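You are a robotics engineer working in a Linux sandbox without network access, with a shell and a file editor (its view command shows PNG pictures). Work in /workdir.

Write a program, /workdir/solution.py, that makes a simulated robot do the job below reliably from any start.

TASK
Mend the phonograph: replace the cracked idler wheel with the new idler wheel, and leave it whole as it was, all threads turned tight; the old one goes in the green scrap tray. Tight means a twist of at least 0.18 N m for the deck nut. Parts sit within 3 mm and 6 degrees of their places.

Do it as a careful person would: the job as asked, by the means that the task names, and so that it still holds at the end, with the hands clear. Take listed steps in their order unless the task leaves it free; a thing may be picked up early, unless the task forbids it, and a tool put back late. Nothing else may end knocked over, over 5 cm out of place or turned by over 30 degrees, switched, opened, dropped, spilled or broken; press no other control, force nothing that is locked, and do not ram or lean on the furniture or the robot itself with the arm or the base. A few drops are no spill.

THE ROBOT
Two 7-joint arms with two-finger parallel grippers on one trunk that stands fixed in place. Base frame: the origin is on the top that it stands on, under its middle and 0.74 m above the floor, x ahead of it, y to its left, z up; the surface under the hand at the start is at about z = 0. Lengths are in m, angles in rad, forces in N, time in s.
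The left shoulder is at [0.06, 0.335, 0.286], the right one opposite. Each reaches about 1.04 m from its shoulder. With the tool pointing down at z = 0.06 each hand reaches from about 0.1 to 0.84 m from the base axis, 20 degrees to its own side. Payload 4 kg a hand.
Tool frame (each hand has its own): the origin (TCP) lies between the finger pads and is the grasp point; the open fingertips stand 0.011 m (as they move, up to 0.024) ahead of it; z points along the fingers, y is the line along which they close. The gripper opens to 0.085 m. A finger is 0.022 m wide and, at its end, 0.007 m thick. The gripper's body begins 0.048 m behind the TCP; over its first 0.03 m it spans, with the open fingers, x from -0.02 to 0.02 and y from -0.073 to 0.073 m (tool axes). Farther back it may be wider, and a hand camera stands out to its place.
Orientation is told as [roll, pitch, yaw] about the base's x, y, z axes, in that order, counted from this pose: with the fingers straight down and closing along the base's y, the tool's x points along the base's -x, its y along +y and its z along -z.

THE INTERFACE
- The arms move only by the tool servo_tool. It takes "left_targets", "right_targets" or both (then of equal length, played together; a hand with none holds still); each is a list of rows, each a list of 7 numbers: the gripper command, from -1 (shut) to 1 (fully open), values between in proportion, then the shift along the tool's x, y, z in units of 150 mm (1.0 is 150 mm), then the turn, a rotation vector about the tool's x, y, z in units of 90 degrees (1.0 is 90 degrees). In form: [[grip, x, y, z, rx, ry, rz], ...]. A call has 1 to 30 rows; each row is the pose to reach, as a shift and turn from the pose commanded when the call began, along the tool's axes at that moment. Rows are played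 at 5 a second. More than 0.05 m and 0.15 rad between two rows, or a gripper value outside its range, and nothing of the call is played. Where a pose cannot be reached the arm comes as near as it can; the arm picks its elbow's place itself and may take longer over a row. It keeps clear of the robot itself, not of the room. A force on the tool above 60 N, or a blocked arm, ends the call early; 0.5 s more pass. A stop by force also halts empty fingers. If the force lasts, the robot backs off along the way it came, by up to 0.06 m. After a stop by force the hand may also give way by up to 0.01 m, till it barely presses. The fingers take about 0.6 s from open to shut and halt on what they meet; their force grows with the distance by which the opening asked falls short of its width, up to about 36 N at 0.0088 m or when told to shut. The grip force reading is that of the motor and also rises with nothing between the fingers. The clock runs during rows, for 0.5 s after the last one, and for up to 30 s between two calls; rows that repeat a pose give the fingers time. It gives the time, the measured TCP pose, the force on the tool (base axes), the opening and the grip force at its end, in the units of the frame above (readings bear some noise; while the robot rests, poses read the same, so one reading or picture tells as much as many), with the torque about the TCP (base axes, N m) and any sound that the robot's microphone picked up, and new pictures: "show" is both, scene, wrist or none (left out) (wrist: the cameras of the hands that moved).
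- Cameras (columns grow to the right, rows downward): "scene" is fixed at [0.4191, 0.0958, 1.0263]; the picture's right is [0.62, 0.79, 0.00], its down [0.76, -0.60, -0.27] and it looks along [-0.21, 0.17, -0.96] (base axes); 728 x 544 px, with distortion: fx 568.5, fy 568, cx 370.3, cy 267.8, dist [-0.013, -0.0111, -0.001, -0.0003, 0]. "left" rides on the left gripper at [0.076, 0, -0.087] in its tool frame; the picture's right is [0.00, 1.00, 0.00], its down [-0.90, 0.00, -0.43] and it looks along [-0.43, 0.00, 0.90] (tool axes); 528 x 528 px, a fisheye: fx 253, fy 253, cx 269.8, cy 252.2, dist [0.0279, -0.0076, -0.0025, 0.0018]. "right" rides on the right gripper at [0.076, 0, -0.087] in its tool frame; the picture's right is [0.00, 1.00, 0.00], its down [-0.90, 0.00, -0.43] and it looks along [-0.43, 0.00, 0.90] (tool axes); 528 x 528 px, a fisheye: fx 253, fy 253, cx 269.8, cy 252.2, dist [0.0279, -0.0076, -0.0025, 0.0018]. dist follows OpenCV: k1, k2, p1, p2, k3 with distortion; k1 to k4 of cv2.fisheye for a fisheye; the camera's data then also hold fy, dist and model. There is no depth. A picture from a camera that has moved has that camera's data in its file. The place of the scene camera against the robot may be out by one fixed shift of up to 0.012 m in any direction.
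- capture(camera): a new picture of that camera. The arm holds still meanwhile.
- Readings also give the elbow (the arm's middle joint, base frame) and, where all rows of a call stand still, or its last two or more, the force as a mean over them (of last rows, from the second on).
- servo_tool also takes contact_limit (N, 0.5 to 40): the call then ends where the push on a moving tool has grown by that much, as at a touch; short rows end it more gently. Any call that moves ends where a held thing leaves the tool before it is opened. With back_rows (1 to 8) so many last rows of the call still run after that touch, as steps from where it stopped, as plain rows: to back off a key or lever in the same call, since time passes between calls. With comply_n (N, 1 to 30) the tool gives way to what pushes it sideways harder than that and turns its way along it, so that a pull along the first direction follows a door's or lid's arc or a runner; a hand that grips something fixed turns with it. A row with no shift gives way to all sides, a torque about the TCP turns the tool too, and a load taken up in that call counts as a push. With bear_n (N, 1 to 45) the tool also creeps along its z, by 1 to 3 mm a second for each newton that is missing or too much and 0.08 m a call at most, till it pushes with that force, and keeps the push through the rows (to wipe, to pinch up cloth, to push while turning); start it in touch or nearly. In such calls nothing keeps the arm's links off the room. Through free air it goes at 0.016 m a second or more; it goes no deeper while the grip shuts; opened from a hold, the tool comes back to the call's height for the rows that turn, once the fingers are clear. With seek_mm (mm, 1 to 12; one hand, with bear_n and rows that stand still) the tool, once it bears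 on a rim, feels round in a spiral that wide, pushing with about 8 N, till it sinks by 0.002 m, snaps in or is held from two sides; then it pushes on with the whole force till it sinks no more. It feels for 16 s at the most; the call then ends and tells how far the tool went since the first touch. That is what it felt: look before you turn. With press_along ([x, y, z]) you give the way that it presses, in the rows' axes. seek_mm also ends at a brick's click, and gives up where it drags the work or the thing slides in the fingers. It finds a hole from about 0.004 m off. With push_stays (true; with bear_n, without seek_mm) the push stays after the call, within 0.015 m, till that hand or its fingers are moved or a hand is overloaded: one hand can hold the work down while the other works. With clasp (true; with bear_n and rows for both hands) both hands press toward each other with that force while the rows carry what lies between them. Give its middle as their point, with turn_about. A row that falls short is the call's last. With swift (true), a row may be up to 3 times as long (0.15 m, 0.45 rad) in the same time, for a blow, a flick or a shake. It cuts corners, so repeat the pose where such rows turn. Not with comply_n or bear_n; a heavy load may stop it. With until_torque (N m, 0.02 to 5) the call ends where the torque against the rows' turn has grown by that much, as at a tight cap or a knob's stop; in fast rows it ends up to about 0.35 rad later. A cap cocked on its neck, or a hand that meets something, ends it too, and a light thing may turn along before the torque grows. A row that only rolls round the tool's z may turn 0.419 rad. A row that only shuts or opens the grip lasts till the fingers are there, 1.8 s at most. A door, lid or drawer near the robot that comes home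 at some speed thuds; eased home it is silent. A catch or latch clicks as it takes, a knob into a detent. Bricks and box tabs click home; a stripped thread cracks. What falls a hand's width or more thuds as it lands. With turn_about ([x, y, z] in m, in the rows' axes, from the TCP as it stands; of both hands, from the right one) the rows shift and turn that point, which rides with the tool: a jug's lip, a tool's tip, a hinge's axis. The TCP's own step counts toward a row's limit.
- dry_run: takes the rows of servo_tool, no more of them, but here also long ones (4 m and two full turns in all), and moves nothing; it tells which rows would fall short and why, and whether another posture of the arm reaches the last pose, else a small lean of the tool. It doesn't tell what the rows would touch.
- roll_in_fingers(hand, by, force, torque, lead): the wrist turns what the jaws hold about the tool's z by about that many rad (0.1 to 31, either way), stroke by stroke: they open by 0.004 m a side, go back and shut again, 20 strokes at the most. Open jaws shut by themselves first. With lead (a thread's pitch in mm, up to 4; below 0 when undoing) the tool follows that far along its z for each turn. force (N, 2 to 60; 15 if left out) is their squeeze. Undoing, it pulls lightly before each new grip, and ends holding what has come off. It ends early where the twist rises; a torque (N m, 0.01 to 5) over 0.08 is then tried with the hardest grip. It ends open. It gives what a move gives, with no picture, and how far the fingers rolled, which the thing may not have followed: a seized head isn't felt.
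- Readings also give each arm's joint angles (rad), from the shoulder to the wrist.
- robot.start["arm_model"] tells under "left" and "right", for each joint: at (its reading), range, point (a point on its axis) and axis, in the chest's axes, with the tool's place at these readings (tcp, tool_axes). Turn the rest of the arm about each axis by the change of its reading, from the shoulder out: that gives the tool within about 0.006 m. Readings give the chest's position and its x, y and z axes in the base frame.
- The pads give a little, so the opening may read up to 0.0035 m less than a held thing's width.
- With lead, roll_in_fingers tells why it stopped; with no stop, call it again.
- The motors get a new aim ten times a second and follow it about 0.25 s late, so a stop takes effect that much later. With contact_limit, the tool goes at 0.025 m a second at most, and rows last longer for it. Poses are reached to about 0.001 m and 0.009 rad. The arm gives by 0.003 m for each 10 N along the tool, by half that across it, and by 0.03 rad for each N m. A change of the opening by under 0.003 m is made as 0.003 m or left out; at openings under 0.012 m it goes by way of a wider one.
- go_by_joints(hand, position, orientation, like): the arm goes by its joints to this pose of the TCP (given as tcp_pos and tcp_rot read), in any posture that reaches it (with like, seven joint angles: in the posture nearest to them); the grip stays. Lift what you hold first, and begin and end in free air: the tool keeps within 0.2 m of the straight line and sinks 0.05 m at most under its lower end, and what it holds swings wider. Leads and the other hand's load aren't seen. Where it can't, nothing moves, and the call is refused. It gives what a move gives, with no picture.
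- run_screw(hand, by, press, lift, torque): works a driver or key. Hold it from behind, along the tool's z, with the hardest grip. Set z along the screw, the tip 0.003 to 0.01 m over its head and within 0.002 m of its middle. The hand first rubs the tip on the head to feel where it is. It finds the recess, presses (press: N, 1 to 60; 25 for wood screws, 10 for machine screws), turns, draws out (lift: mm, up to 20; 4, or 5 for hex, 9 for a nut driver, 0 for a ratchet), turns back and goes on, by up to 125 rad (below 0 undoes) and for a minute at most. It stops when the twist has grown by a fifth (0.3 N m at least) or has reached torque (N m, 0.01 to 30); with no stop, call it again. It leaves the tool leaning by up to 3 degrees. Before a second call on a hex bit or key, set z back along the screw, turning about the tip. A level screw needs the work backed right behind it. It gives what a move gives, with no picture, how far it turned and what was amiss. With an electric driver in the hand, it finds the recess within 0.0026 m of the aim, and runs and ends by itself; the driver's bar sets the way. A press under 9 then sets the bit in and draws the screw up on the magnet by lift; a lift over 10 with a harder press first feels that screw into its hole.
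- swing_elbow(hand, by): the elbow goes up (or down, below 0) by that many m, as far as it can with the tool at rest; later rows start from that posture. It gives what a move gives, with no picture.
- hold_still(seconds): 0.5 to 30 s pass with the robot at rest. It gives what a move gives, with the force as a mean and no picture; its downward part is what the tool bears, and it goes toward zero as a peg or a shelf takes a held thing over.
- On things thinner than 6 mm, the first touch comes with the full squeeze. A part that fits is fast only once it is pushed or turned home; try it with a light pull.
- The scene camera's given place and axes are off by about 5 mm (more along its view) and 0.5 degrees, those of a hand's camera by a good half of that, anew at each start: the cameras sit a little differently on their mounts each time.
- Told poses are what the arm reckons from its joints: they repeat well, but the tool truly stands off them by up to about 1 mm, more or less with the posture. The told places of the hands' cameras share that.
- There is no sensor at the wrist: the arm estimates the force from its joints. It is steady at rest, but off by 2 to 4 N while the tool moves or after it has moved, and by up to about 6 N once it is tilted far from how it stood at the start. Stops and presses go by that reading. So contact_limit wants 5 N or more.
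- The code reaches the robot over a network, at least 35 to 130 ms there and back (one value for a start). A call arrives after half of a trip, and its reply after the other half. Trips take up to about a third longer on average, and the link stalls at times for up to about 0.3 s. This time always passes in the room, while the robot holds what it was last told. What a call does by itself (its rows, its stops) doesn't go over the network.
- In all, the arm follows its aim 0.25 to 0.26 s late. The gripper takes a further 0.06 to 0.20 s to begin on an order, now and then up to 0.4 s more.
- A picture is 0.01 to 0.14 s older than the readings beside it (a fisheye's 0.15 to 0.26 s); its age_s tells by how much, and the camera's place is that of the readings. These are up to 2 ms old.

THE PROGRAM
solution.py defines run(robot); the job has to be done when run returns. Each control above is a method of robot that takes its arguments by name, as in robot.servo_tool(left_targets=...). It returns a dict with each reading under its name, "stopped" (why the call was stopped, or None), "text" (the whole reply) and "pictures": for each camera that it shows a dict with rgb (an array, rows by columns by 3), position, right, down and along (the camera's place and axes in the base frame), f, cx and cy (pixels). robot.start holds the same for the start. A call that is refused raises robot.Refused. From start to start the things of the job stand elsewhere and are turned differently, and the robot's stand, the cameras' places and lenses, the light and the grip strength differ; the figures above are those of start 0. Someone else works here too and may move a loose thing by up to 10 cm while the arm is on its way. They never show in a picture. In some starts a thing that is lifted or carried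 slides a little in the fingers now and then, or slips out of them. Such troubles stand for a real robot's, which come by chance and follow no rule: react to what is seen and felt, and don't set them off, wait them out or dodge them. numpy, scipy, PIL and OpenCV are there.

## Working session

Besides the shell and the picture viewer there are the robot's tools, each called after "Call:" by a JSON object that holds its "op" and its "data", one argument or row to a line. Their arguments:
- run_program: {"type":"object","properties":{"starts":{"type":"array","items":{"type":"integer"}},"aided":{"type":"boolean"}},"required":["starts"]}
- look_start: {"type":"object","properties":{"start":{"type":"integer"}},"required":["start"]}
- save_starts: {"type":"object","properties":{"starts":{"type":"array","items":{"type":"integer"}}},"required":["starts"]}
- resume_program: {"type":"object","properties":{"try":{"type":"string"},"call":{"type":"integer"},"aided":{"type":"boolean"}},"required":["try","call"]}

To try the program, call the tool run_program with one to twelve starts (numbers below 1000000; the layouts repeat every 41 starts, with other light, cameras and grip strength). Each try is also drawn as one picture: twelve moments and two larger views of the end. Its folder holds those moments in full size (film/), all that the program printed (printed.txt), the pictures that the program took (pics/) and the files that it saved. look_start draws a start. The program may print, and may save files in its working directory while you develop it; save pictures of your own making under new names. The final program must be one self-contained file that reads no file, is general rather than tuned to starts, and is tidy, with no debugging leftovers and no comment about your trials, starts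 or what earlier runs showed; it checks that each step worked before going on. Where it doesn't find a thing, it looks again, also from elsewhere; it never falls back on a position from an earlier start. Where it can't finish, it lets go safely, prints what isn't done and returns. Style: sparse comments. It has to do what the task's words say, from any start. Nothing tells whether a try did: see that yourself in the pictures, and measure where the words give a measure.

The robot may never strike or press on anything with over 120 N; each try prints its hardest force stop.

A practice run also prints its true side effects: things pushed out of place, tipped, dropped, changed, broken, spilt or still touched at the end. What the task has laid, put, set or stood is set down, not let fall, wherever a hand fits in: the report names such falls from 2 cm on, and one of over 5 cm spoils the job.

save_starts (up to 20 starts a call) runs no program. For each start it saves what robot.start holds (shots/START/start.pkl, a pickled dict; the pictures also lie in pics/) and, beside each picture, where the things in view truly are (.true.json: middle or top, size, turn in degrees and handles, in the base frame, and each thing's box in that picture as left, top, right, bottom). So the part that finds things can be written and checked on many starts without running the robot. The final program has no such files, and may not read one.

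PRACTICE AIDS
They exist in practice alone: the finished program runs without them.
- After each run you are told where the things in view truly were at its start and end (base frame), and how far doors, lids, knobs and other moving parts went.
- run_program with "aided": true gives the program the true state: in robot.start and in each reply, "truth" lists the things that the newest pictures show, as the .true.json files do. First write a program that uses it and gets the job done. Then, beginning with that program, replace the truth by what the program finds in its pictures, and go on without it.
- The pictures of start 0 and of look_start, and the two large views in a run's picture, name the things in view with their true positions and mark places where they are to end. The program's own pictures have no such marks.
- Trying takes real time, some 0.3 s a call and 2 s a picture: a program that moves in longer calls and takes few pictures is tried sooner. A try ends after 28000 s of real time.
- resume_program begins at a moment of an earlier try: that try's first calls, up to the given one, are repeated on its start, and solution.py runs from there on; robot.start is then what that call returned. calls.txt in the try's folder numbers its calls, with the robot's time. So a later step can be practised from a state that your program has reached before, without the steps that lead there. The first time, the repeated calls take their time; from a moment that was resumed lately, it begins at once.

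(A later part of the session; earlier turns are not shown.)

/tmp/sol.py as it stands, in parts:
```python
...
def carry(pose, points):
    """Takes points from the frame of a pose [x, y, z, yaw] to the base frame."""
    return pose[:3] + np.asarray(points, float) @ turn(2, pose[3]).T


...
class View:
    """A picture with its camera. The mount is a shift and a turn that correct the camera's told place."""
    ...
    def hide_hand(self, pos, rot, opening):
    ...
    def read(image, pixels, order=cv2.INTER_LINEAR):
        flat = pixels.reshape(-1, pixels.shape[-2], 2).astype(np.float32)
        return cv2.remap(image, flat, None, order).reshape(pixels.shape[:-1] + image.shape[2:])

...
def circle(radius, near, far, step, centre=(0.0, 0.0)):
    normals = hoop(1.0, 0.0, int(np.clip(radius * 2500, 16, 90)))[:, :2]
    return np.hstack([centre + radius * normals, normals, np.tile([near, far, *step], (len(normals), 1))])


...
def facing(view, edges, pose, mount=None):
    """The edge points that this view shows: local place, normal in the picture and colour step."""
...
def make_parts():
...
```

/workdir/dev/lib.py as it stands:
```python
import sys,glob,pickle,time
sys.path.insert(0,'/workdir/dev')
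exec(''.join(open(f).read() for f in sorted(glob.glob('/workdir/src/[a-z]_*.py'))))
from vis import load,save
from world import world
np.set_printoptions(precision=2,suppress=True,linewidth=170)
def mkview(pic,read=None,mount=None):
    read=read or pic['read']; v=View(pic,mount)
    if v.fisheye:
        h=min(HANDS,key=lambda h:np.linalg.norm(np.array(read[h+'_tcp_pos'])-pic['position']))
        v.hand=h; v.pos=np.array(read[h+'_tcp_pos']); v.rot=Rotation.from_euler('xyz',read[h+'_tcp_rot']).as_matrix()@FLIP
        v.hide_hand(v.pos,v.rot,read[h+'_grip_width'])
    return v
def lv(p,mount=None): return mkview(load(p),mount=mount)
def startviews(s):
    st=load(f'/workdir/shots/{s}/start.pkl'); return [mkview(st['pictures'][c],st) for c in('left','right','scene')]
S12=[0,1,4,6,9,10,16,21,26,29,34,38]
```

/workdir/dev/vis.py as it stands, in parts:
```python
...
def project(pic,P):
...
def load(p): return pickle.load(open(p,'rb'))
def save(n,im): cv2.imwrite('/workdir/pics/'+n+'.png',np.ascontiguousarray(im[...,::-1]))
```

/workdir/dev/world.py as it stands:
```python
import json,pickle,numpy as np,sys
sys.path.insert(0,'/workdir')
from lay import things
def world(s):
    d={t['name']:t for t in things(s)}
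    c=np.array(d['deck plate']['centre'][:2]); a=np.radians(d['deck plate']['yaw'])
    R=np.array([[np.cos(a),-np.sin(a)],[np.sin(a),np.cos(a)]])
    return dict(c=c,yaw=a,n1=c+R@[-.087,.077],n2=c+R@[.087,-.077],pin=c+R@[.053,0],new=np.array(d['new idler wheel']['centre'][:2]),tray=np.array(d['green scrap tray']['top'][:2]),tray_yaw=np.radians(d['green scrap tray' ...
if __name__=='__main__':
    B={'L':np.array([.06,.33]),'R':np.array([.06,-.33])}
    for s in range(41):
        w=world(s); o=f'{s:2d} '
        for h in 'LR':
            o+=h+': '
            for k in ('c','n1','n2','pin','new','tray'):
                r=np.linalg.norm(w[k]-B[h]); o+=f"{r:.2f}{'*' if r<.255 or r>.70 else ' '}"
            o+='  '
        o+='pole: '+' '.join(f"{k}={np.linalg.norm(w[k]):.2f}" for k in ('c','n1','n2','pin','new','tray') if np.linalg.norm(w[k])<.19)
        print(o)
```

```bash
cd /workdir/runs && cat > ../dev/fl.sh <<'EOF'
#!/bin/bash
# fl.sh log from to
sed -n "$2,$3p" $1 | grep -v "unscrew/twirl\|/go \|settle\|let_go\|/jump\|raise_elbow\|screw_down/twirl" | sed -E 's/ gf [0-9.]+ q3,7 [-0-9. ]+/ /' | cut -c1-${4:-210}
EOF
chmod +x ../dev/fl.sh; ../dev/fl.sh 016_start3/log.txt 234 330; echo; ../dev/fl.sh 016_start6/log.txt 274 350
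```

```text
## DONE old wheel tray 471.0
## PLAN new wheel seat -> seat left lean 0 turn 165 [0.36 0.15 0.03 0.17]
197 476.2 take/sight_part/look
   fit new wheel moved [ 4.5 -1.4  0. ] 0.0 sup 0.99 est-true [-0.5  0.6  0. ] yaw -20.0 tilt 0
201 481.2 take/seize/shift l 4 [0.59, 0.0304, 0.0337] [0.004, 0.005, 2.879] F [-1.8, -1.0, -0.1] Tz 0.1 w 0.029 
202 482.3 take/grip l 1 [0.59, 0.0304, 0.0337] [0.004, 0.005, 2.879] F [-1.9, -1.1, -0.1] Tz 0.08 w 0.0 
!! Trying again: the fingers missed the new wheel.
203 483.3 recover/grip l 1 [0.59, 0.0304, 0.0337] [0.004, 0.005, 2.879] F [-1.9, -1.1, -0.1] Tz 0.1 w 0.0119 
204 484.4 recover/shift l 3 [0.5908, 0.0304, 0.0588] [0.005, 0.005, 2.879] F [-0.1, -0.5, -0.4] Tz -0.14 w 0.0119 
## PLAN new wheel seat -> seat left lean 0 turn 165 [0.36 0.15 0.03 0.17]
206 486.9 take/sight_part/look
   fit new wheel moved [-2.1 -2.8  0. ] 0.0 sup 0.0 est-true [-21.6  76.8   0. ] yaw -23.0 tilt 0
   sweep dark 1 0.15 0.002 [ 0.61 -0.05  0.    0.  ] 0.89
   fit new wheel moved [1.4 2.6 0. ] 0.0 sup 1.0 est-true [-0.1  0.2  0. ] yaw -23.0 tilt 0
!! Trying again: the new wheel is not where it was.
207 488.3 recover/grip l 1 [0.5909, 0.0313, 0.0827] [0.006, -0.003, 2.88] F [-1.2, -0.5, 1.1] Tz -0.01 w 0.0419 
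208 489.4 recover/shift l 3 [0.5904, 0.0314, 0.1074] [0.006, -0.003, 2.88] F [0.0, -0.9, 0.0] Tz -0.12 w 0.0419 
## PLAN new wheel seat -> seat left lean 0 turn 135 [0.36 0.15 0.03 0.7 ]
210 492.6 take/sight_part/look
   fit new wheel moved [0.2 0.1 0. ] 0.0 sup 1.0 est-true [0.1 0.3 0. ] yaw -23.0 tilt 0
215 498.4 take/seize/shift l 4 [0.61, -0.0492, 0.0341] [0.004, -0.002, 2.354] F [-0.9, 0.6, -0.3] Tz 0.18 w 0.03 
216 499.6 take/grip l 1 [0.6101, -0.0491, 0.034] [0.004, -0.002, 2.354] F [-0.9, 0.8, 0.0] Tz 0.17 w 0.0149 
217 500.5 take/lift/shift l 2 [0.6096, -0.049, 0.0397] [0.004, -0.002, 2.354] F [-1.0, -0.1, -1.1] Tz -0.1 w 0.0149 
219 504.5 fit/look
   fit new wheel moved [0.3 1.2 0. ] 0.0 sup 0.97 est-true [-0.5  0.4  0.3] yaw -23.0 tilt 0
   refine 1 moved [0.1 0.2 0. ] -0.07 sup 0.97 
224 512.9 fit/thread_on/shift l 17 [0.364, 0.1513, 0.0592] [-0.002, 0.005, 3.056] F [0.2, -0.1, 0.2] Tz 0.12 w 0.0149 stopped in row 17 (left hand): the force on the tool changed by as much as was asked; the co
## DONE new wheel seat 515.0
## PLAN keeper cap seat -> seat left lean 0 turn 315 [ 0.36  0.15  0.04 -2.97]
228 519.0 take/sight_part/look
   fit keeper cap moved [0.6 0.6 0. ] 0.0 sup 1.0 est-true [0.4 0.4 0. ] yaw 0.2 tilt 0
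233 524.7 take/seize/shift l 3 [0.5667, 0.2958, 0.0262] [-0.007, -0.005, 3.077] F [0.6, -0.4, 0.6] Tz 0.11 w 0.03 
234 525.8 take/grip l 1 [0.5666, 0.2958, 0.0261] [-0.007, -0.005, 3.077] F [0.5, -0.3, 0.6] Tz 0.11 w 0.0158 
235 526.8 take/lift/shift l 2 [0.5662, 0.2955, 0.0328] [-0.007, -0.003, 3.077] F [0.3, -0.4, -0.9] Tz -0.19 w 0.0158 
237 530.2 fit/look
   fit keeper cap moved [ 2.8 -2.8  0. ] 0.0 sup 0.0 est-true [ 2.5 -2.7 -0.2] yaw -0.1 tilt 1
!! Trying again: the keeper cap has shifted in the fingers.
239 536.1 recover/set_down/shift l 10 [0.5668, 0.2964, 0.027] [0.002, -0.005, 3.076] F [-1.8, -0.5, 1.1] Tz 0.08 w 0.0158 stopped in row 8 (left hand): the force on the tool changed by as much as was asked; the
## PLAN keeper cap seat -> seat left lean 0 turn 315 [ 0.36  0.15  0.04 -2.97]
243 541.0 take/sight_part/look
   fit keeper cap moved [0.2 0.8 0. ] 0.0 sup 1.0 est-true [-0.2  0.2  0. ] yaw 0.1 tilt 0
248 546.7 take/seize/shift l 3 [0.5665, 0.2976, 0.0259] [-0.005, 0.008, 3.073] F [0.0, -0.4, -0.6] Tz 0.1 w 0.03 
249 547.6 take/grip l 1 [0.5665, 0.2976, 0.0262] [-0.005, 0.008, 3.073] F [0.1, -0.3, -0.2] Tz 0.09 w 0.0158 
250 548.6 take/lift/shift l 2 [0.5663, 0.2974, 0.0321] [-0.005, 0.008, 3.073] F [0.3, 0.5, -1.0] Tz -0.14 w 0.0158 
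252 552.0 fit/look
   fit keeper cap moved [ 2.8 -2.8  0. ] 0.0 sup 0.0 est-true [ 3.  -3.3 -0.2] yaw 0.7 tilt 1
!! Trying again: the keeper cap has shifted in the fingers.
254 558.0 recover/set_down/shift l 10 [0.5664, 0.2958, 0.0265] [0.0, -0.002, 3.072] F [-2.0, -0.7, 0.3] Tz 0.03 w 0.0158 stopped in row 9 (left hand): the force on the tool changed by as much as was asked; the 
## PLAN keeper cap seat -> seat left lean 0 turn 315 [ 0.36  0.15  0.04 -2.97]
258 562.8 take/sight_part/look
   fit keeper cap moved [0.4 0.5 0. ] 0.0 sup 1.0 est-true [-0.3  0.3  0. ] yaw 0.1 tilt 0
261 566.5 take/seize/shift l 3 [0.5667, 0.2964, 0.0269] [0.002, 0.003, 3.077] F [-0.8, -0.4, 0.4] Tz 0.11 w 0.03 
262 567.7 take/grip l 1 [0.5668, 0.2965, 0.0271] [0.002, 0.003, 3.077] F [-0.7, -0.2, 1.1] Tz 0.13 w 0.0158 
263 568.7 take/lift/shift l 2 [0.5675, 0.296, 0.0334] [0.002, 0.005, 3.076] F [-1.0, -0.6, -0.5] Tz -0.12 w 0.0158 
265 572.0 fit/look
   fit keeper cap moved [ 2.8 -2.8  0. ] 0.0 sup 0.0 est-true [ 3.1 -3.2  0.8] yaw 0.9 tilt 0
!! Trying again: the keeper cap has shifted in the fingers.

## DONE new wheel seat 517.9
## PLAN keeper cap seat -> seat left lean 0 turn 195 [ 0.27 -0.17  0.04 -1.61]
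235 535.2 take/sight_part/look
   fit keeper cap moved [ 0.8 -0.4  0. ] 0.0 sup 0.95 est-true [ 1.3 -0.6  0. ] yaw -0.0 tilt 0
240 541.0 take/seize/shift l 3 [0.1204, -0.0713, 0.0265] [0.004, -0.002, 2.965] F [-0.4, 0.9, 1.5] Tz -0.19 w 0.0296 
241 542.0 take/grip l 1 [0.1204, -0.0712, 0.0264] [0.004, -0.002, 2.965] F [-0.4, 1.0, 1.5] Tz -0.19 w 0.0156 
242 543.0 take/lift/shift l 2 [0.1202, -0.0713, 0.0328] [0.004, -0.002, 2.965] F [0.5, -0.3, 0.5] Tz -0.27 w 0.0156 
244 547.0 fit/look
   fit keeper cap moved [-1.4  2.8  0. ] 0.0 sup 0.0 est-true [-0.4  3.   0.3] yaw -0.4 tilt 0
!! Trying again: the keeper cap has shifted in the fingers.
246 552.9 recover/set_down/shift l 10 [0.3136, 0.0346, 0.0261] [0.006, 0.003, 1.534] F [-2.4, -0.2, 2.7] Tz -0.22 w 0.0156 stopped in row 9 (left hand): the force on the tool changed by as much as was asked; th
## PLAN keeper cap seat -> seat left lean 0 turn 195 [ 0.27 -0.17  0.04 -1.61]
251 560.0 take/sight_part/look
   fit keeper cap moved [0.1 4.1 0. ] 0.0 sup 0.47 est-true [0.6 3.6 0. ] yaw -0.1 tilt 0
   sweep pale 1 0.15 0.002 [ 0.31  0.03  0.   -8.15] 0.97
   fit keeper cap moved [0.1 3.7 0. ] 0.0 sup 0.47 est-true [0.6 3.6 0. ] yaw -0.1 tilt 0
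253 563.1 take/sight_part/search/views_of/look
   fit keeper cap moved [ 7.1 -0.3  0. ] 0.0 sup 0.37 est-true [ -38.6 -202.7   43.5] yaw 14.6 tilt 0
   sweep pale 1 0.16 0.002 [ 0.31  0.03  0.   -8.15] 0.97
   fit keeper cap moved [-0.3 -0.   0. ] 0.0 sup 1.0 est-true [-0.3 -0.5  0. ] yaw -0.1 tilt 0
   sweep pale 1 0.16 0.002 [ 0.32  0.08  0.   -8.15] 0.97
   fit keeper cap moved [-3.2 -0.5  0. ] 0.0 sup 0.42 est-true [ 6.3 42.1  4. ] yaw -0.1 tilt 0
   sweep pale 1 0.16 0.002 [ 0.27  0.03  0.   -8.15] 0.97
   fit keeper cap moved [0.6 0.6 0. ] 0.0 sup 0.47 est-true [-42.9  -5.2  16. ] yaw -0.1 tilt 0
   sweep pale 1 0.16 0.002 [ 0.2  -0.11  0.   -8.15] 0.97
   fit keeper cap moved [-5.6  5.3  0. ] 0.0 sup 0.37 est-true [-118.9 -139.2   21. ] yaw -0.1 tilt 0
   sweep pale 1 0.16 0.002 [ 0.44 -0.07  0.   -8.15] 0.97
   fit keeper cap moved [1.4 1.4 0. ] 0.0 sup 0.0 est-true [ 127.1 -101.3   55. ] yaw -0.1 tilt 0
   sweep pale 1 0.16 0.002 [ 0.44 -0.06  0.   -8.15] 0.97
   fit keeper cap moved [ 0.7 -1.4  0. ] 0.0 sup 0.0 est-true [ 128.1 -100.9   59. ] yaw -0.1 tilt 0
   sweep pale 1 0.16 0.002 [ 0.27 -0.11  0.   -8.15] 0.77
   fit keeper cap moved [-1.3  2.9  0. ] 0.0 sup 0.26 est-true [ -48.8 -145.6   78. ] yaw -0.1 tilt 0
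!! Trying again: the keeper cap had to be sought.
254 564.6 recover/grip l 1 [0.2928, 0.0548, 0.18] [0.0, 0.002, 2.272] F [-0.2, 0.8, 1.7] Tz -0.19 w 0.0848 
255 565.8 recover/shift l 3 [0.2926, 0.055, 0.2054] [0.0, 0.002, 2.272] F [-1.5, 1.8, 0.8] Tz -0.25 w 0.0848 
## PLAN keeper cap seat -> seat left lean 0 turn 195 [ 0.27 -0.17  0.04 -1.61]
257 569.1 take/sight_part/look
   fit keeper cap moved [0.9 3.9 0. ] 0.0 sup 0.47 est-true [0.6 3.4 0. ] yaw -0.1 tilt 0
   sweep pale 1 0.15 0.002 [ 0.31  0.03  0.   -8.15] 0.97
   fit keeper cap moved [0.5 3.5 0. ] 0.0 sup 0.47 est-true [0.6 3.4 0. ] yaw -0.1 tilt 0
259 572.2 take/sight_part/search/views_of/look
   fit keeper cap moved [7.3 0.1 0. ] 0.0 sup 0.37 est-true [ -38.3 -202.3   43.5] yaw 14.6 tilt 0
   sweep pale 1 0.16 0.002 [ 0.31  0.03  0.   -8.15] 0.97
   fit keeper cap moved [-0.1  0.4  0. ] 0.0 sup 1.0 est-true [-0.1 -0.8  0. ] yaw -0.1 tilt 0
   sweep pale 1 0.16 0.002 [ 0.32  0.08  0.   -8.15] 0.97
   fit keeper cap moved [-2.4 -0.4  0. ] 0.0 sup 0.42 est-true [ 6.6 42.   4. ] yaw -0.1 tilt 0
   sweep pale 1 0.16 0.002 [ 0.27  0.03  0.   -8.15] 0.97
   fit keeper cap moved [-1.2  2.   0. ] 0.0 sup 0.53 est-true [-42.5  -5.5  16. ] yaw -0.1 tilt 0
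   sweep pale 1 0.16 0.002 [ 0.2  -0.12  0.   -8.15] 0.97
   fit keeper cap moved [-6.6  4.4  0. ] 0.0 sup 0.32 est-true [-119.1 -151.5   21. ] yaw -0.1 tilt 0
   sweep pale 1 0.16 0.002 [ 0.44 -0.07  0.   -8.15] 0.97
   fit keeper cap moved [5.6 0.  0. ] 0.0 sup 0.0 est-true [ 131.1 -102.1   55. ] yaw -0.1 tilt 0
   sweep pale 1 0.16 0.002 [ 0.44 -0.06  0.   -8.15] 0.97
   fit keeper cap moved [ 2.1 -1.4  0. ] 0.0 sup 0.0 est-true [ 129.2 -101.    59. ] yaw -0.1 tilt 0
   sweep pale 1 0.16 0.002 [ 0.27 -0.11  0.   -8.15] 0.79
   fit keeper cap moved [-4.2  4.2  0. ] 0.0 sup 0.0 est-true [ -50.5 -142.3   78. ] yaw -0.1 tilt 0
!! Trying again: the keeper cap had to be sought.
260 573.6 recover/grip l 1 [0.2919, 0.0546, 0.1798] [-0.002, 0.004, 2.273] F [1.0, 0.4, 1.2] Tz -0.2 w 0.0852 
261 574.8 recover/shift l 3 [0.2914, 0.0553, 0.2051] [-0.002, 0.004, 2.273] F [-0.4, -0.7, 1.1] Tz -0.32 w 0.0852 
## PLAN keeper cap seat -> seat left lean 0 turn 195 [ 0.27 -0.17  0.04 -1.61]
```

```bash
cd /workdir && ls runs/016_start3/pics | head -50 | tr '\n' ' '; cat dev/vis.py | head -40; cat >> dev/lib.py <<'EOF'
def rv(run,n,mount='own'):
    """view n of a run + its record"""
    import os
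    from PIL import Image
    d=pickle.load(open(f'/workdir/runs/{run}/v{n:03d}.pkl','rb'))
    f=glob.glob(f'/workdir/runs/{run}/pics/{n:03d}_*.png')
    d['rgb']=np.array(Image.open(f[0]).convert('RGB'))
    v=View(d,d['mount'] if isinstance(mount,str) else mount); v.hide_hand(*d['pose'],d['width']); v.d=d
    return v
def crop(v,p,r=40,k=8,edges=None,pose=None,mask=False):
    c=np.round(v.project(np.array(p[:3],float))).astype(int); im=np.pad(v.rgb*(1-0.5*mask*(v.free==0))[...,None],((r,r),(r,r),(0,0)))
    c=np.clip(c,0,[v.rgb.shape[1]-1,v.rgb.shape[0]-1])
    im=cv2.resize(im[c[1]:c[1]+2*r,c[0]:c[0]+2*r].astype(np.uint8),None,fx=k,fy=k,interpolation=cv2.INTER_CUBIC)
    if edges is not None:
        for ps,col in zip(pose if isinstance(pose,list) else [pose],[(255,0,0),(0,255,0),(0,0,255)]):
            pts,_,_=facing(v,edges,ps)
            for q in v.project(carry(ps,pts)) if len(pts) else []: cv2.circle(im,tuple(np.round((q-c+r+0.5)*k).astype(int).tolist()),2,col,-1)
    return im
def tile(ims,cols):
    ims=ims+[0*ims[0]]*(-len(ims)%cols)
    return np.vstack([np.hstack(ims[i:i+cols]) for i in range(0,len(ims),cols)])
TN={'spindle cap': 'spindle cap', 'adaptor ring': 'singles adaptor ring', 'platter': 'turntable platter', 'rear nut': 'deck nut', 'front nut': 'deck nut', 'deck plate': 'deck plate', 'keeper cap': 'keeper', 'old wheel': 'cracked idler', 'new wheel': 'new idler'}
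def tpose(d,name,near=None):
    c=[t for t in d['truth'] or [] if TN.get(name,name) in t['name'] and 'centre' in t and 'goal' not in t['name']]
    if not c: return None
    t=c[0] if near is None else min(c,key=lambda t:np.linalg.norm(np.array(t['centre'][:2])-near[:2]))
    return np.array([*t['centre'][:2],t['foot_top_z'][0],np.radians(t['yaw'])])
EOF
```

```text
000_left.json 000_left.png 000_right.json 000_right.png 000_scene.json 000_scene.png 007_left.json 007_left.png 008_right.json 008_right.png 012_right.json 012_right.png 015_right.json 015_right.png 017_right.json 017_right.png 020_right.json 020_right.png 022_right.json 022_right.png 033_left.json 033_left.png 035_left.json 035_left.png 038_left.json 038_left.png 040_left.json 040_left.png 043_left.json 043_left.png 047_left.json 047_left.png 064_left.json 064_left.png 084_right.json 084_right.png 098_right.json 098_right.png 146_right.json 146_right.png 194_left.json 194_left.png 207_left.json 207_left.png 221_left.json 221_left.png 230_left.json 230_left.png 237_left.json 237_left.png import numpy as np, cv2, pickle
def project(pic,P):
    P=np.asarray(P,float); d=P-pic['position']
    x,y,z=d@pic['right'],d@pic['down'],d@pic['along']; k=pic['dist']
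    if pic['model']=='fisheye':
        r=np.hypot(x,y)+1e-12; t=np.arctan2(r,z); t2=t*t
        s=t*(1+t2*(k[0]+t2*(k[1]+t2*(k[2]+t2*k[3]))))/r
        u,v=x*s,y*s
    else:
        a,b=x/z,y/z; r2=a*a+b*b; s=1+r2*(k[0]+r2*(k[1]+r2*k[4]))
        u=a*s+2*k[2]*a*b+k[3]*(r2+2*a*a); v=b*s+k[2]*(r2+2*b*b)+2*k[3]*a*b
    return np.stack([pic['f']*u+pic['cx'],pic['fy']*v+pic['cy']],-1)
def warp(pic,o,ex,ey,w,h,res):
    U,V=np.meshgrid((np.arange(int(w/res))+.5)*res-w/2,(np.arange(int(h/res))+.5)*res-h/2)
    P=np.array(o)+U[...,None]*np.array(ex)+V[...,None]*np.array(ey)
    m=project(pic,P).astype(np.float32)
    return cv2.remap(pic['rgb'],m[...,0],m[...,1],cv2.INTER_CUBIC)
def load(p): return pickle.load(open(p,'rb'))
def save(n,im): cv2.imwrite('/workdir/pics/'+n+'.png',np.ascontiguousarray(im[...,::-1]))
```

```bash
cd /workdir && python - <<'EOF'
import re
s=open('dev/lib.py').read()
s=s.replace("""    f=glob.glob(f'/workdir/runs/{run}/pics/{n:03d}_*.png')
    d['rgb']=np.array(Image.open(f[0]).convert('RGB'))""","""    vs=sorted(glob.glob(f'/workdir/runs/{run}/v*.pkl')); f=[p for p in sorted(glob.glob(f'/workdir/runs/{run}/pics/*.png')) if '/000_' not in p]
    d['rgb']=np.array(Image.open(f[vs.index(f'/workdir/runs/{run}/v{n:03d}.pkl')]).convert('RGB'))""")
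open('dev/lib.py','w').write(s)
EOF
ls runs/016_start3/v*.pkl | wc -l; ls runs/016_start3/pics/*.png | wc -l; head -12 runs/016_start3/calls.txt | cut -c1-150; grep -n "keeper cap seat\|fit/look" runs/016_start{0,17,23}/log.txt | head -20
```

```text
45
48
1 1.0 s servo_tool
2 1.9 s servo_tool
3 14.9 s go_by_joints
4 29.1 s go_by_joints
5 29.1 s capture
6 29.2 s capture
7 34.5 s go_by_joints
8 38.5 s servo_tool
9 38.5 s capture
10 40.4 s servo_tool
11 40.5 s capture
12 44.3 s servo_tool
runs/016_start0/log.txt:240:199 468.6 fit/look
runs/016_start0/log.txt:251:## PLAN keeper cap seat -> seat left lean 0 turn 45 [0.31 0.2  0.04 1.16]
runs/016_start0/log.txt:263:217 494.5 fit/look
runs/016_start0/log.txt:274:## DONE keeper cap seat 506.3
runs/016_start0/log.txt:290:238 525.2 fit/look
runs/016_start0/log.txt:310:254 555.4 fit/look
runs/016_start0/log.txt:382:321 719.7 fit/look
runs/016_start0/log.txt:463:396 884.3 fit/look
runs/016_start0/log.txt:488:417 925.1 fit/look
runs/016_start0/log.txt:546:470 989.1 fit/look
runs/016_start17/log.txt:235:194 457.8 fit/look
runs/016_start17/log.txt:244:## PLAN keeper cap seat -> seat left lean 0 turn 345 [0.42 0.12 0.04 3.02]
runs/016_start17/log.txt:254:208 480.1 fit/look
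runs/016_start17/log.txt:261:## PLAN keeper cap seat -> seat left lean 0 turn 345 [0.42 0.12 0.04 3.02]
runs/016_start17/log.txt:270:220 499.5 fit/look
runs/016_start17/log.txt:277:## PLAN keeper cap seat -> seat left lean 0 turn 345 [0.42 0.12 0.04 3.02]
runs/016_start17/log.txt:289:235 521.8 fit/look
runs/016_start17/log.txt:296:## PLAN keeper cap seat -> seat left lean 0 turn 345 [0.42 0.12 0.04 3.02]
runs/016_start17/log.txt:306:248 541.7 fit/look
runs/016_start17/log.txt:313:## PLAN keeper cap seat -> seat left lean 0 turn 345 [0.42 0.12 0.04 3.02]
```

```bash
cd /workdir && cat > dev/k1.py <<'EOF'
exec(open('dev/lib.py').read())
P=make_parts(); k=P['keeper cap']
ims=[]
for run,n in [('016_start0',217),('016_start3',237),('016_start17',208),('016_start6',244),('016_start6',251),('016_start3',228)]:
    v=rv(run,n); t=tpose(v.d,'keeper cap')
    ims.append(crop(v,t+[0,0,.005,0],32,7,k.edges,t,mask=True))
save('k1',tile(ims,3))
EOF
python dev/k1.py
```

```text
(no output)
```

View /workdir/pics/k1.png

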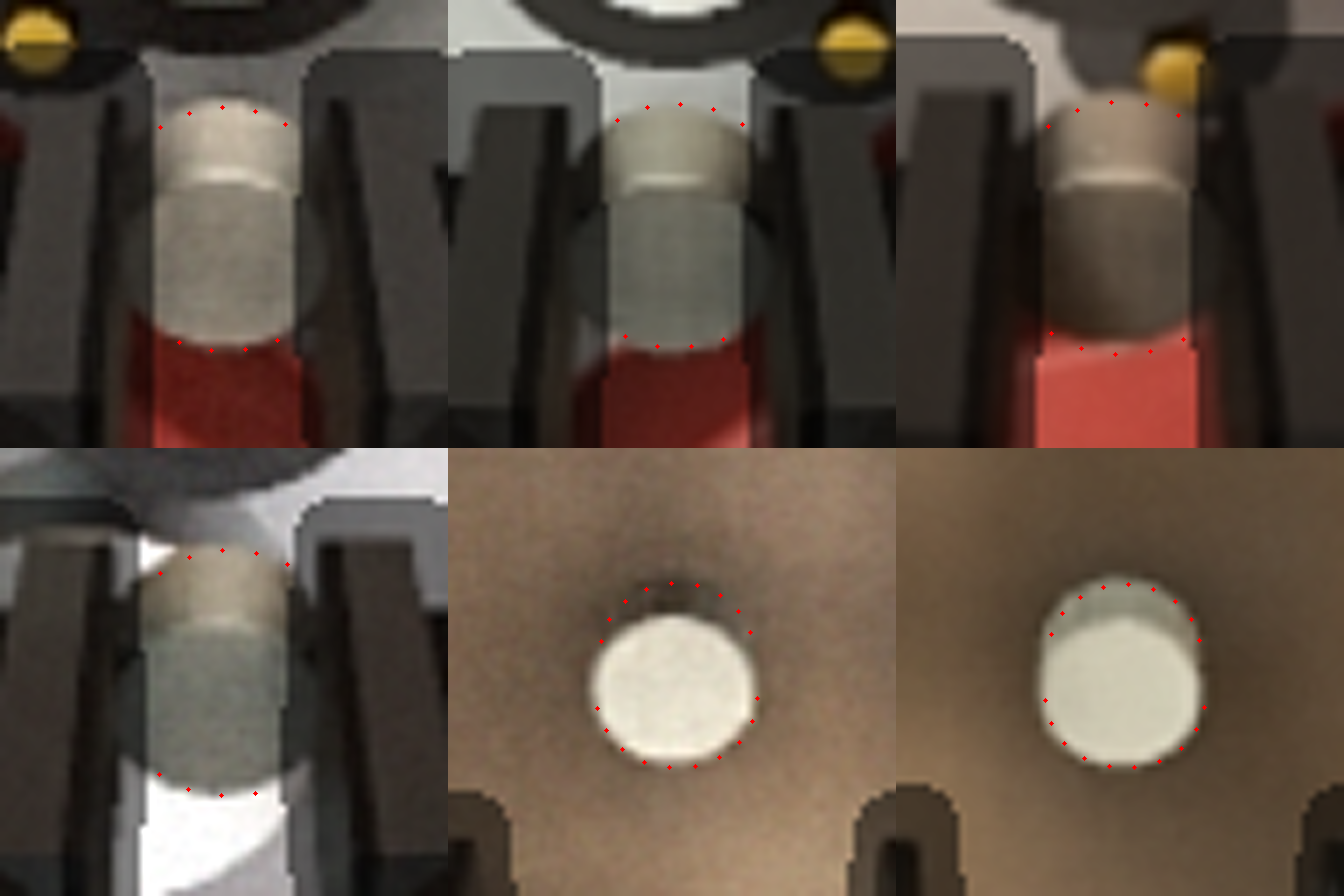

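```bash
cd /workdir && dev/fl.sh runs/016_start0/log.txt 228 570 200 | grep -v "lift/shift\|take/grip"
```

```text
190 455.5 take/sight_part/look
   fit new wheel moved [0.6 0.1 0. ] 0.0 sup 1.0 est-true [-0.4  0.1  0. ] yaw -9.0 tilt 0
195 461.9 take/seize/shift l 4 [0.0524, -0.0892, 0.0333] [-0.002, -0.009, 1.838] F [0.0, 0.4, -0.4] Tz -0.07 w 0.0292 
199 468.6 fit/look
   fit new wheel moved [-0.   0.1  0. ] 0.0 sup 0.93 est-true [-0.9  0.4 -1.1] yaw -9.0 tilt 0
   refine 1 moved [-0.3  0.6  0. ] -0.01 sup 0.95 
204 477.2 fit/thread_on/shift l 17 [0.3064, 0.2049, 0.0585] [0.004, -0.003, 1.941] F [-0.2, 0.8, 1.9] Tz -0.12 w 0.016 stopped in row 17 (left hand): the force on the tool changed by as much as was as
## DONE new wheel seat 479.4
## PLAN keeper cap seat -> seat left lean 0 turn 45 [0.31 0.2  0.04 1.16]
208 483.2 take/sight_part/look
   fit keeper cap moved [-0.1  0.1  0. ] 0.0 sup 1.0 est-true [-0.4  0.2  0. ] yaw -0.2 tilt 0
213 489.3 take/seize/shift l 3 [0.4044, 0.0057, 0.0261] [0.002, -0.007, 1.641] F [0.1, 0.7, 0.1] Tz -0.02 w 0.0296 
217 494.5 fit/look
   fit keeper cap moved [-0.2  0.2  0. ] 0.0 sup 0.9 est-true [-0.4  0.4 -1.3] yaw 0.3 tilt 0
   refine 1 moved [ 0.2 -0.1  0. ] -0.02 sup 0.96 
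219 498.4 fit/thread_on/shift l 7 [0.3068, 0.2043, 0.0702] [-0.002, -0.002, 1.942] F [0.6, 1.9, 1.1] Tz -0.02 w 0.016 stopped in row 7 (left hand): the force on the tool changed by as much as was aske
220 499.8 fit/press_home/shift l 4 [0.3069, 0.2043, 0.07] [-0.002, -0.002, 1.942] F [-0.3, 2.6, 8.8] Tz -0.01 w 0.016 
221 501.2 fit/press_home/shift l 4 [0.307, 0.2044, 0.0699] [-0.002, -0.002, 1.942] F [-1.5, 3.3, 17.2] Tz -0.02 w 0.016 
222 502.6 fit/press_home/shift l 4 [0.3066, 0.2046, 0.069] [0.0, -0.003, 1.942] F [-3.7, 4.0, 22.8] Tz -0.01 w 0.016 heard: snap
223 503.8 fit/press_home/shift l 3 [0.3066, 0.2046, 0.069] [0.0, -0.003, 1.942] F [-0.8, 2.6, 4.2] Tz -0.04 w 0.016 
## DONE keeper cap seat 506.3
## PLAN deck plate seat -> seat left lean 0 turn 75 [0.29 0.16 0.06 1.16]
227 509.2 preview/look
   refine 1 moved [-0.4  0.7  0. ] -0.06 sup 0.95 
229 512.8 take/sight_part/look
   fit deck plate moved [ 0.5 -0.6  0. ] -0.03 sup 1.0 est-true [-1.  -0.4  0. ] yaw 0.2 tilt 0
234 518.8 take/seize/shift l 4 [0.3159, -0.1591, 0.0284] [0.0, -0.002, 2.552] F [0.1, -0.5, 1.0] Tz -0.06 w 0.0491 
238 525.2 fit/look
   fit deck plate moved [-0.2 -1.4  0. ] 0.03 sup 0.72 est-true [-0.9 -1.8 -0.9] yaw 0.4 tilt 0
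243 536.2 fit/thread_on/shift l 30 [0.2855, 0.156, 0.0831] [-0.002, 0.0, 2.466] F [-2.6, 0.5, 4.5] Tz -0.08 w 0.0349 stopped in row 30 (left hand): the force on the tool changed by as much as was aske
## DONE deck plate seat 538.5
## PLAN front nut seat -> seat left lean 0 turn 15 [0.39 0.21 0.06 1.16]
247 542.9 take/sight_part/look
   fit front nut moved [-0.2  0.2  0. ] 0.0 sup 0.96 est-true [-1.2  0.5  0. ] yaw 22.8 tilt 0
250 546.9 take/seize/shift l 4 [0.1352, -0.1559, 0.0272] [-0.002, -0.005, 1.991] F [-0.3, -0.2, 1.3] Tz 0.03 w 0.0393 
254 555.4 fit/look
   fit front nut moved [0.6 0.8 0. ] 0.0 sup 0.94 est-true [ 0.1 -0.6 -0.8] yaw 22.3 tilt 1
   refine 1 moved [ 0.4 -1.7  0. ] 0.12 sup 0.84 
259 562.3 fit/thread_on/shift l 7 [0.3907, 0.2037, 0.0911] [0.002, -0.002, -1.925] F [-0.2, -0.2, 0.4] Tz -0.13 w 0.0256 stopped in row 7 (left hand): the force on the tool changed by as much as was a
## DONE front nut seat 701.7
## PLAN rear nut seat -> seat left lean 0 turn 345 [0.18 0.11 0.06 1.16]
312 707.2 take/sight_part/look
   fit rear nut moved [1.6 0.6 0. ] 0.0 sup 0.91 est-true [ 0.2 -0.2  0. ] yaw -23.4 tilt 0
317 713.3 take/seize/shift l 4 [0.3918, 0.4404, 0.0271] [-0.002, -0.001, -3.079] F [0.1, -0.2, 0.9] Tz 0.04 w 0.0393 
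321 719.7 fit/look
   fit rear nut moved [-0.2  0.   0. ] 0.0 sup 1.0 est-true [-0.6  0.   0.1] yaw -23.5 tilt 0
   refine 1 moved [0.  1.6 0. ] 0.02 sup 0.91 
324 724.3 fit/thread_on/shift l 7 [0.18, 0.1079, 0.0915] [-0.003, -0.002, -2.646] F [-0.4, 0.4, 0.7] Tz 0.01 w 0.0256 stopped in row 7 (left hand): the force on the tool changed by as much as was aske
## DONE rear nut seat 862.6
## PLAN platter seat -> seat left lean 0 turn 75 [0.29 0.16 0.06 1.16]
385 866.4 preview/look
   refine 1 moved [ 0.6 -0.5  0. ] 0.0 sup 0.85 
387 871.0 take/sight_part/look
   fit platter moved [1.3 0.6 0. ] 0.0 sup 1.0 est-true [ 0.7 -0.9  0. ] yaw -7.7 tilt 0
392 877.2 take/seize/shift l 5 [0.3755, 0.6104, 0.042] [0.003, -0.002, -2.421] F [-0.2, -1.1, 0.6] Tz 0.14 w 0.0376 
396 884.3 fit/look
   fit platter moved [-1.   0.7  0. ] 0.0 sup 1.0 est-true [-0.3  0.3 -0.5] yaw -7.2 tilt 0
401 894.5 fit/thread_on/shift l 26 [0.2857, 0.156, 0.1035] [0.007, 0.0, 2.468] F [0.7, -2.0, -1.9] Tz -0.04 w 0.0221 stopped in row 26 (left hand): the force on the tool changed by as much as was aske
## DONE platter seat 897.1
## PLAN adaptor ring seat -> seat right lean 0 turn 165 [0.29 0.16 0.08 1.16]
408 913.8 take/sight_part/look
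   fit adaptor ring moved [-1.1  1.1  0. ] 0.0 sup 1.0 est-true [-0.7  0.7  0. ] yaw -0.7 tilt 0
413 920.0 take/seize/shift r 5 [0.0887, 0.1723, 0.0252] [0.0, 0.0, -2.625] F [-0.4, 0.0, 1.7] Tz -0.14 w 0.0521 
417 925.1 fit/look
   fit adaptor ring moved [-0.7  1.6  0. ] 0.0 sup 1.0 est-true [-0.8  1.3  0.5] yaw 0.3 tilt 0
   refine 1 moved [-1.6  1.4  0. ] -0.38 sup 0.71 
420 929.4 fit/thread_on/shift r 13 [0.2843, 0.1574, 0.1222] [0.003, -0.002, -2.246] F [-0.9, -0.3, 2.7] Tz 0.01 w 0.0367 stopped in row 6 (right hand): the force on the tool changed by as much as was 
421 930.2 fit/thread_on/shift r 1 [0.2847, 0.1576, 0.1255] [0.003, -0.002, -2.246] F [-0.5, -0.9, 0.9] Tz -0.01 w 0.0367 
426 935.9 fit/thread_on/shift r 13 [0.2863, 0.1576, 0.1222] [-0.005, -0.002, -2.255] F [-1.0, 0.2, 1.2] Tz -0.17 w 0.0367 stopped in row 5 (right hand): the force on the tool changed by as much as was
427 936.7 fit/thread_on/shift r 1 [0.2866, 0.1574, 0.1257] [-0.005, -0.002, -2.255] F [0.2, -0.6, 1.0] Tz -0.17 w 0.0367 
432 942.4 fit/thread_on/shift r 13 [0.2861, 0.1591, 0.1221] [0.003, -0.002, -2.246] F [0.6, 0.8, 1.8] Tz -0.13 w 0.0367 stopped in row 5 (right hand): the force on the tool changed by as much as was a
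433 943.2 fit/thread_on/shift r 1 [0.2861, 0.1592, 0.1253] [0.003, -0.002, -2.246] F [-0.6, 0.4, 0.0] Tz -0.12 w 0.0367 
438 948.9 fit/thread_on/shift r 13 [0.2842, 0.1581, 0.1222] [0.0, -0.004, -2.246] F [0.2, 0.5, 2.2] Tz -0.13 w 0.0367 stopped in row 5 (right hand): the force on the tool changed by as much as was ask
439 949.7 fit/thread_on/shift r 1 [0.2843, 0.1581, 0.1254] [0.0, -0.004, -2.246] F [0.2, 0.1, 0.5] Tz -0.1 w 0.0367 
444 955.4 fit/thread_on/shift r 13 [0.2829, 0.1573, 0.1222] [0.0, 0.005, -2.255] F [-0.2, -0.4, 1.8] Tz -0.05 w 0.0367 stopped in row 5 (right hand): the force on the tool changed by as much as was as
445 956.2 fit/thread_on/shift r 1 [0.283, 0.157, 0.1252] [0.0, 0.005, -2.255] F [-0.4, 0.2, 0.1] Tz -0.12 w 0.0367 
450 961.9 fit/thread_on/shift r 13 [0.2835, 0.1569, 0.1224] [-0.005, 0.002, -2.25] F [-0.4, 0.4, 2.1] Tz -0.04 w 0.0367 stopped in row 5 (right hand): the force on the tool changed by as much as was a
451 962.7 fit/thread_on/shift r 1 [0.2834, 0.1564, 0.1254] [-0.005, 0.002, -2.25] F [-0.4, 0.2, 0.3] Tz -0.21 w 0.0367 
456 970.1 fit/thread_on/shift r 13 [0.2855, 0.1566, 0.1042] [0.003, -0.004, -2.258] F [-0.1, 0.3, 3.0] Tz -0.07 w 0.0367 stopped in row 13 (right hand): the force on the tool changed by as much as was
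## DONE adaptor ring seat 972.3
## PLAN spindle cap seat -> seat right lean 0 turn 165 [0.28 0.16 0.1  1.15]
461 977.6 take/sight_part/look
   fit spindle cap moved [-1.2  1.3  0. ] 0.0 sup 1.0 est-true [-0.7  1.1  0. ] yaw 0.4 tilt 0
466 983.8 take/seize/shift r 5 [0.1647, 0.0099, 0.0255] [-0.003, 0.0, -2.122] F [-0.3, 0.5, 2.0] Tz -0.15 w 0.0428 
470 989.1 fit/look
   fit spindle cap moved [-1.6  0.4  0. ] 0.0 sup 0.87 est-true [-1.1  1.   0.3] yaw 0.3 tilt 0
   refine 1 moved [ 0.  -0.2  0. ] -0.01 sup 0.8 
473 993.7 fit/thread_on/shift r 9 [0.2845, 0.1571, 0.1306] [0.002, 0.005, -2.255] F [-0.1, -0.7, 2.1] Tz -0.09 w 0.0288 stopped in row 6 (right hand): the force on the tool changed by as much as was a
474 994.6 fit/thread_on/shift r 1 [0.284, 0.1569, 0.1342] [0.002, 0.005, -2.255] F [-0.1, 0.8, -0.3] Tz -0.23 w 0.0288 
476 998.0 fit/thread_on/shift r 8 [0.2861, 0.1572, 0.1235] [0.002, -0.003, -2.255] F [-0.2, 0.0, 3.5] Tz -0.06 w 0.0288 stopped in row 8 (right hand): the force on the tool changed by as much as was a
477 999.4 fit/press_home/shift r 4 [0.2864, 0.1574, 0.1234] [0.002, -0.002, -2.255] F [-0.8, -1.6, 8.1] Tz -0.06 w 0.0288 
478 1000.8 fit/press_home/shift r 4 [0.2864, 0.1573, 0.1233] [0.002, 0.002, -2.255] F [-0.5, -1.7, 12.6] Tz -0.06 w 0.0288 
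479 1002.2 fit/press_home/shift r 4 [0.2865, 0.1573, 0.1233] [0.002, 0.002, -2.255] F [-1.3, -3.5, 17.7] Tz -0.09 w 0.0288 
480 1003.7 fit/press_home/shift r 4 [0.2865, 0.1573, 0.1232] [0.002, 0.002, -2.255] F [-2.1, -5.3, 22.8] Tz -0.08 w 0.0288 
481 1005.1 fit/press_home/shift r 4 [0.2864, 0.1571, 0.1217] [0.002, 0.004, -2.257] F [-3.6, -5.6, 24.3] Tz -0.18 w 0.0288 heard: snap
482 1006.3 fit/press_home/shift r 3 [0.2864, 0.1571, 0.1216] [0.003, 0.002, -2.257] F [-2.0, -3.3, 12.9] Tz -0.16 w 0.0288 
## DONE spindle cap seat 1008.7
```

```bash
cd /workdir && dev/fl.sh runs/016_start26/log.txt 93 162 190 | grep -v "lift/shift\|take/grip"; grep "## PLAN\|green" runs/016_start26/log.txt | head -20; dev/fl.sh runs/016_start23/log.txt 321 350 190;  dev/fl.sh runs/016_start23/log.txt 420 442 190
```

```text
## DONE platter table 157.1
## PLAN rear nut table -> table left lean 0 turn 0 [ 0.49 -0.02  0.   -3.82]
74 162.8 take/sight_part/look
   refine 1 moved [ 0.8 -0.1  0. ] -0.13 sup 0.68 
   fit rear nut moved [-1.  -0.2  0. ] 0.0 sup 1.0 est-true [ 0.5 -1.1  0. ] yaw -0.4 tilt 0
78 167.6 take/seize/shift l 4 [0.1084, 0.0506, 0.0859] [0.0, 0.001, -0.018] F [1.1, 0.2, 1.1] Tz 0.11 w 0.038 
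130 283.5 take/unscrew/shift l 4 [0.1086, 0.0517, 0.0965] [-0.004, -0.01, 1.555] F [0.4, 5.2, -0.7] Tz -0.13 w 0.0241 
131 284.6 take/unscrew/shift l 3 [0.1089, 0.05, 0.1064] [-0.003, -0.004, 1.55] F [1.0, 0.3, 0.9] Tz -0.2 w 0.0241 
133 290.8 set_down/shift l 10 [0.4892, -0.0174, 0.0326] [0.001, 0.0, 2.461] F [1.5, 1.1, 1.0] Tz -0.06 w 0.0241 stopped in row 7 (left hand): the force on the tool changed by as much as was 
## DONE rear nut table 292.8
## PLAN front nut table -> table left lean 0 turn 0 [ 0.14 -0.17  0.   -4.79]
   sweep green 1 0.7 0.004 [ 0.48 -0.01  0.   -3.  ] 0.97
   sweep green 1 0.7 0.004 [ 0.49 -0.02  0.   -3.  ] 0.97
## PLAN deck plate table -> table left lean 0 turn 105 [ 0.29 -0.27  0.   -6.17]
## PLAN platter table -> table left lean 0 turn 105 [ 0.5  -0.18  0.   -6.08]
## PLAN spindle cap table -> table left lean 0 turn 105 [ 0.4  -0.09  0.   -5.37]
## PLAN adaptor ring table -> table left lean 0 turn 105 [ 0.62 -0.    0.   -5.76]
## PLAN platter table -> table left lean 0 turn 105 [ 0.5  -0.18  0.   -6.08]
## PLAN rear nut table -> table left lean 0 turn 0 [ 0.49 -0.02  0.   -3.82]
## PLAN front nut table -> table left lean 0 turn 0 [ 0.14 -0.17  0.   -4.79]
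## PLAN deck plate table -> table left lean 0 turn 105 [ 0.28 -0.29  0.   -6.2 ]
## PLAN keeper cap table -> table left lean 0 turn 135 [ 0.4  -0.03  0.   -5.57]
## PLAN old wheel tray -> tray left lean 0 turn 165 [ 0.49 -0.02  0.   -0.38]
   sweep green 1 0.13 0.004 [ 0.49 -0.02  0.   -3.07] 0.81
## PLAN old wheel tray -> tray left lean 0 turn 165 [ 0.49 -0.02  0.   -0.45]
   sweep green 1 0.13 0.004 [ 0.49 -0.02  0.   -3.  ] 0.83
## PLAN old wheel tray -> tray left lean 0 turn 165 [ 0.49 -0.02  0.   -0.91]
   sweep green 1 0.13 0.004 [ 0.49 -0.02  0.   -2.86] 0.86
## PLAN old wheel tray -> tray left lean 0 turn 195 [ 0.49 -0.02  0.   -1.29]
   sweep green 1 0.13 0.004 [ 0.49 -0.02  0.   -2.86] 0.84
## PLAN old wheel tray -> tray left lean 0 turn 195 [ 0.49 -0.02  0.   -1.29]
!! Trying again: the keeper cap has shifted in the fingers.
263 570.1 recover/set_down/shift l 10 [0.2169, -0.1331, 0.0265] [-0.002, 0.002, 2.152] F [-1.4, 1.1, 1.6] Tz 0.14 w 0.016 stopped in row 8 (left hand): the force on the tool changed by as mu
## PLAN keeper cap seat -> seat left lean 0 turn 315 [ 0.41 -0.08  0.04 -3.01]
267 575.0 take/sight_part/look
   fit keeper cap moved [-2.7  3.7  0. ] 0.0 sup 0.47 est-true [-3.7  5.6  0. ] yaw 1.2 tilt 0
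   sweep pale 1 0.15 0.002 [ 0.22 -0.13  0.   -9.63] 0.97
   fit keeper cap moved [-1.9  2.4  0. ] 0.0 sup 0.47 est-true [-3.7  5.6  0. ] yaw 1.2 tilt 0
269 577.4 take/sight_part/search/views_of/look
   fit keeper cap moved [-2.8  2.8  0. ] 0.0 sup 0.0 est-true [184.4  58.4  43.5] yaw 20.4 tilt 0
   sweep pale 1 0.16 0.002 [ 0.22 -0.13  0.   -9.63] 0.97
   fit keeper cap moved [-0.4  0.2  0. ] 0.0 sup 1.0 est-true [-1.4  3.1  0. ] yaw 1.2 tilt 0
   sweep pale 1 0.16 0.002 [ 0.13  0.02  0.   -9.63] 0.97
   fit keeper cap moved [ 4.1 -9.   0. ] 0.0 sup 0.47 est-true [-79.2 149.3   4. ] yaw 1.2 tilt 0
   sweep pale 1 0.16 0.002 [ 0.37 -0.18  0.   -9.63] 0.44
   fit keeper cap moved [-0.4  6.8  0. ] 0.0 sup 0.79 est-true [156.5 -41.3  16. ] yaw 1.2 tilt 0
   sweep pale 1 0.16 0.002 [ 0.37 -0.17  0.   -9.63] 0.97
   fit keeper cap moved [-0.8  3.6  0. ] 0.0 sup 0.58 est-true [153.  -30.3  21. ] yaw 1.2 tilt 0
   sweep pale 1 0.16 0.002 [ 0.2  -0.25  0.   -9.63] 0.97
   fit keeper cap moved [0.  6.9 0. ] 0.0 sup 0.16 est-true [ -20.  -107.6   55. ] yaw 1.2 tilt 0
   sweep pale 1 0.16 0.002 [ 0.2  -0.25  0.   -9.63] 0.97
   fit keeper cap moved [-2.1  5.6  0. ] 0.0 sup 0.0 est-true [ -22.  -111.4   59. ] yaw 1.2 tilt 0
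   sweep pale 1 0.16 0.002 [ 0.2  -0.26  0.   -9.63] 0.97
   fit keeper cap moved [-4.2 -0.7  0. ] 0.0 sup 0.0 est-true [ -24.7 -129.3   78. ] yaw 1.2 tilt 0
!! Trying again: the keeper cap had to be sought.
270 578.9 recover/grip l 1 [0.2174, -0.1125, 0.1798] [0.004, 0.0, 1.909] F [0.3, 0.7, -0.1] Tz -0.09 w 0.0851 
!! Trying again: the keeper cap has shifted in the fingers.
326 661.1 recover/grip l 1 [0.218, -0.1325, 0.0502] [0.0, -0.003, 2.152] F [0.3, 1.2, -2.4] Tz -0.01 w 0.0122 
327 662.4 recover/shift l 3 [0.2178, -0.1331, 0.0755] [0.0, -0.003, 2.152] F [-0.4, 0.6, -0.9] Tz -0.14 w 0.0122 
329 664.5 recover/search/views_of/look
   fit keeper cap moved [-2.1  2.8  0. ] 0.0 sup 0.0 est-true [ 171.1 -229.6   40.5] yaw 103.4 tilt 90
   sweep pale 1 0.16 0.002 [ 0.14  0.01  0.   -3.35] 0.75
   fit keeper cap moved [-4.4 11.7  0. ] 0.0 sup 0.47 est-true [ -94.4 -136.1   -3. ] yaw 84.3 tilt 90
   sweep pale 1 0.16 0.002 [ 0.13  0.02  0.   -3.35] 0.97
   fit keeper cap moved [ 5.1 -9.6  0. ] 0.0 sup 0.47 est-true [ -93.  -138.9    1. ] yaw 84.3 tilt 90
   sweep pale 1 0.16 0.002 [ 0.29  0.01  0.   -3.35] 0.4
   fit keeper cap moved [-5.6  0.7  0. ] 0.0 sup 0.0 est-true [  55.4 -145.1   13. ] yaw 84.3 tilt 90
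   sweep pale 1 0.16 0.002 [ 0.37 -0.17  0.   -3.35] 0.97
   fit keeper cap moved [-1.9  2.4  0. ] 0.0 sup 0.74 est-true [ 137.5 -318.    18. ] yaw 84.3 tilt 90
   sweep pale 1 0.16 0.002 [ 0.2  -0.25  0.   -3.35] 0.97
   fit keeper cap moved [-3.5  2.1  0. ] 0.0 sup 0.0 est-true [ -36.9 -400.7   52. ] yaw 84.3 tilt 90
   sweep pale 1 0.16 0.002 [ 0.2  -0.25  0.   -3.35] 0.97
   fit keeper cap moved [-2.8  5.6  0. ] 0.0 sup 0.0 est-true [ -35.8 -399.4   56. ] yaw 84.3 tilt 90
   sweep pale 1 0.16 0.002 [ 0.2  -0.26  0.   -3.35] 0.97
   fit keeper cap moved [-2.8  2.1  0. ] 0.0 sup 0.0 est-true [ -37.6 -414.4   75. ] yaw 84.3 tilt 90
!! Stopped: no hand can bring the keeper cap to the seat. Not done: keeper cap to the seat, deck plate to the seat, front nut to the seat, rear nut to the seat, platter to the seat, adaptor 
```

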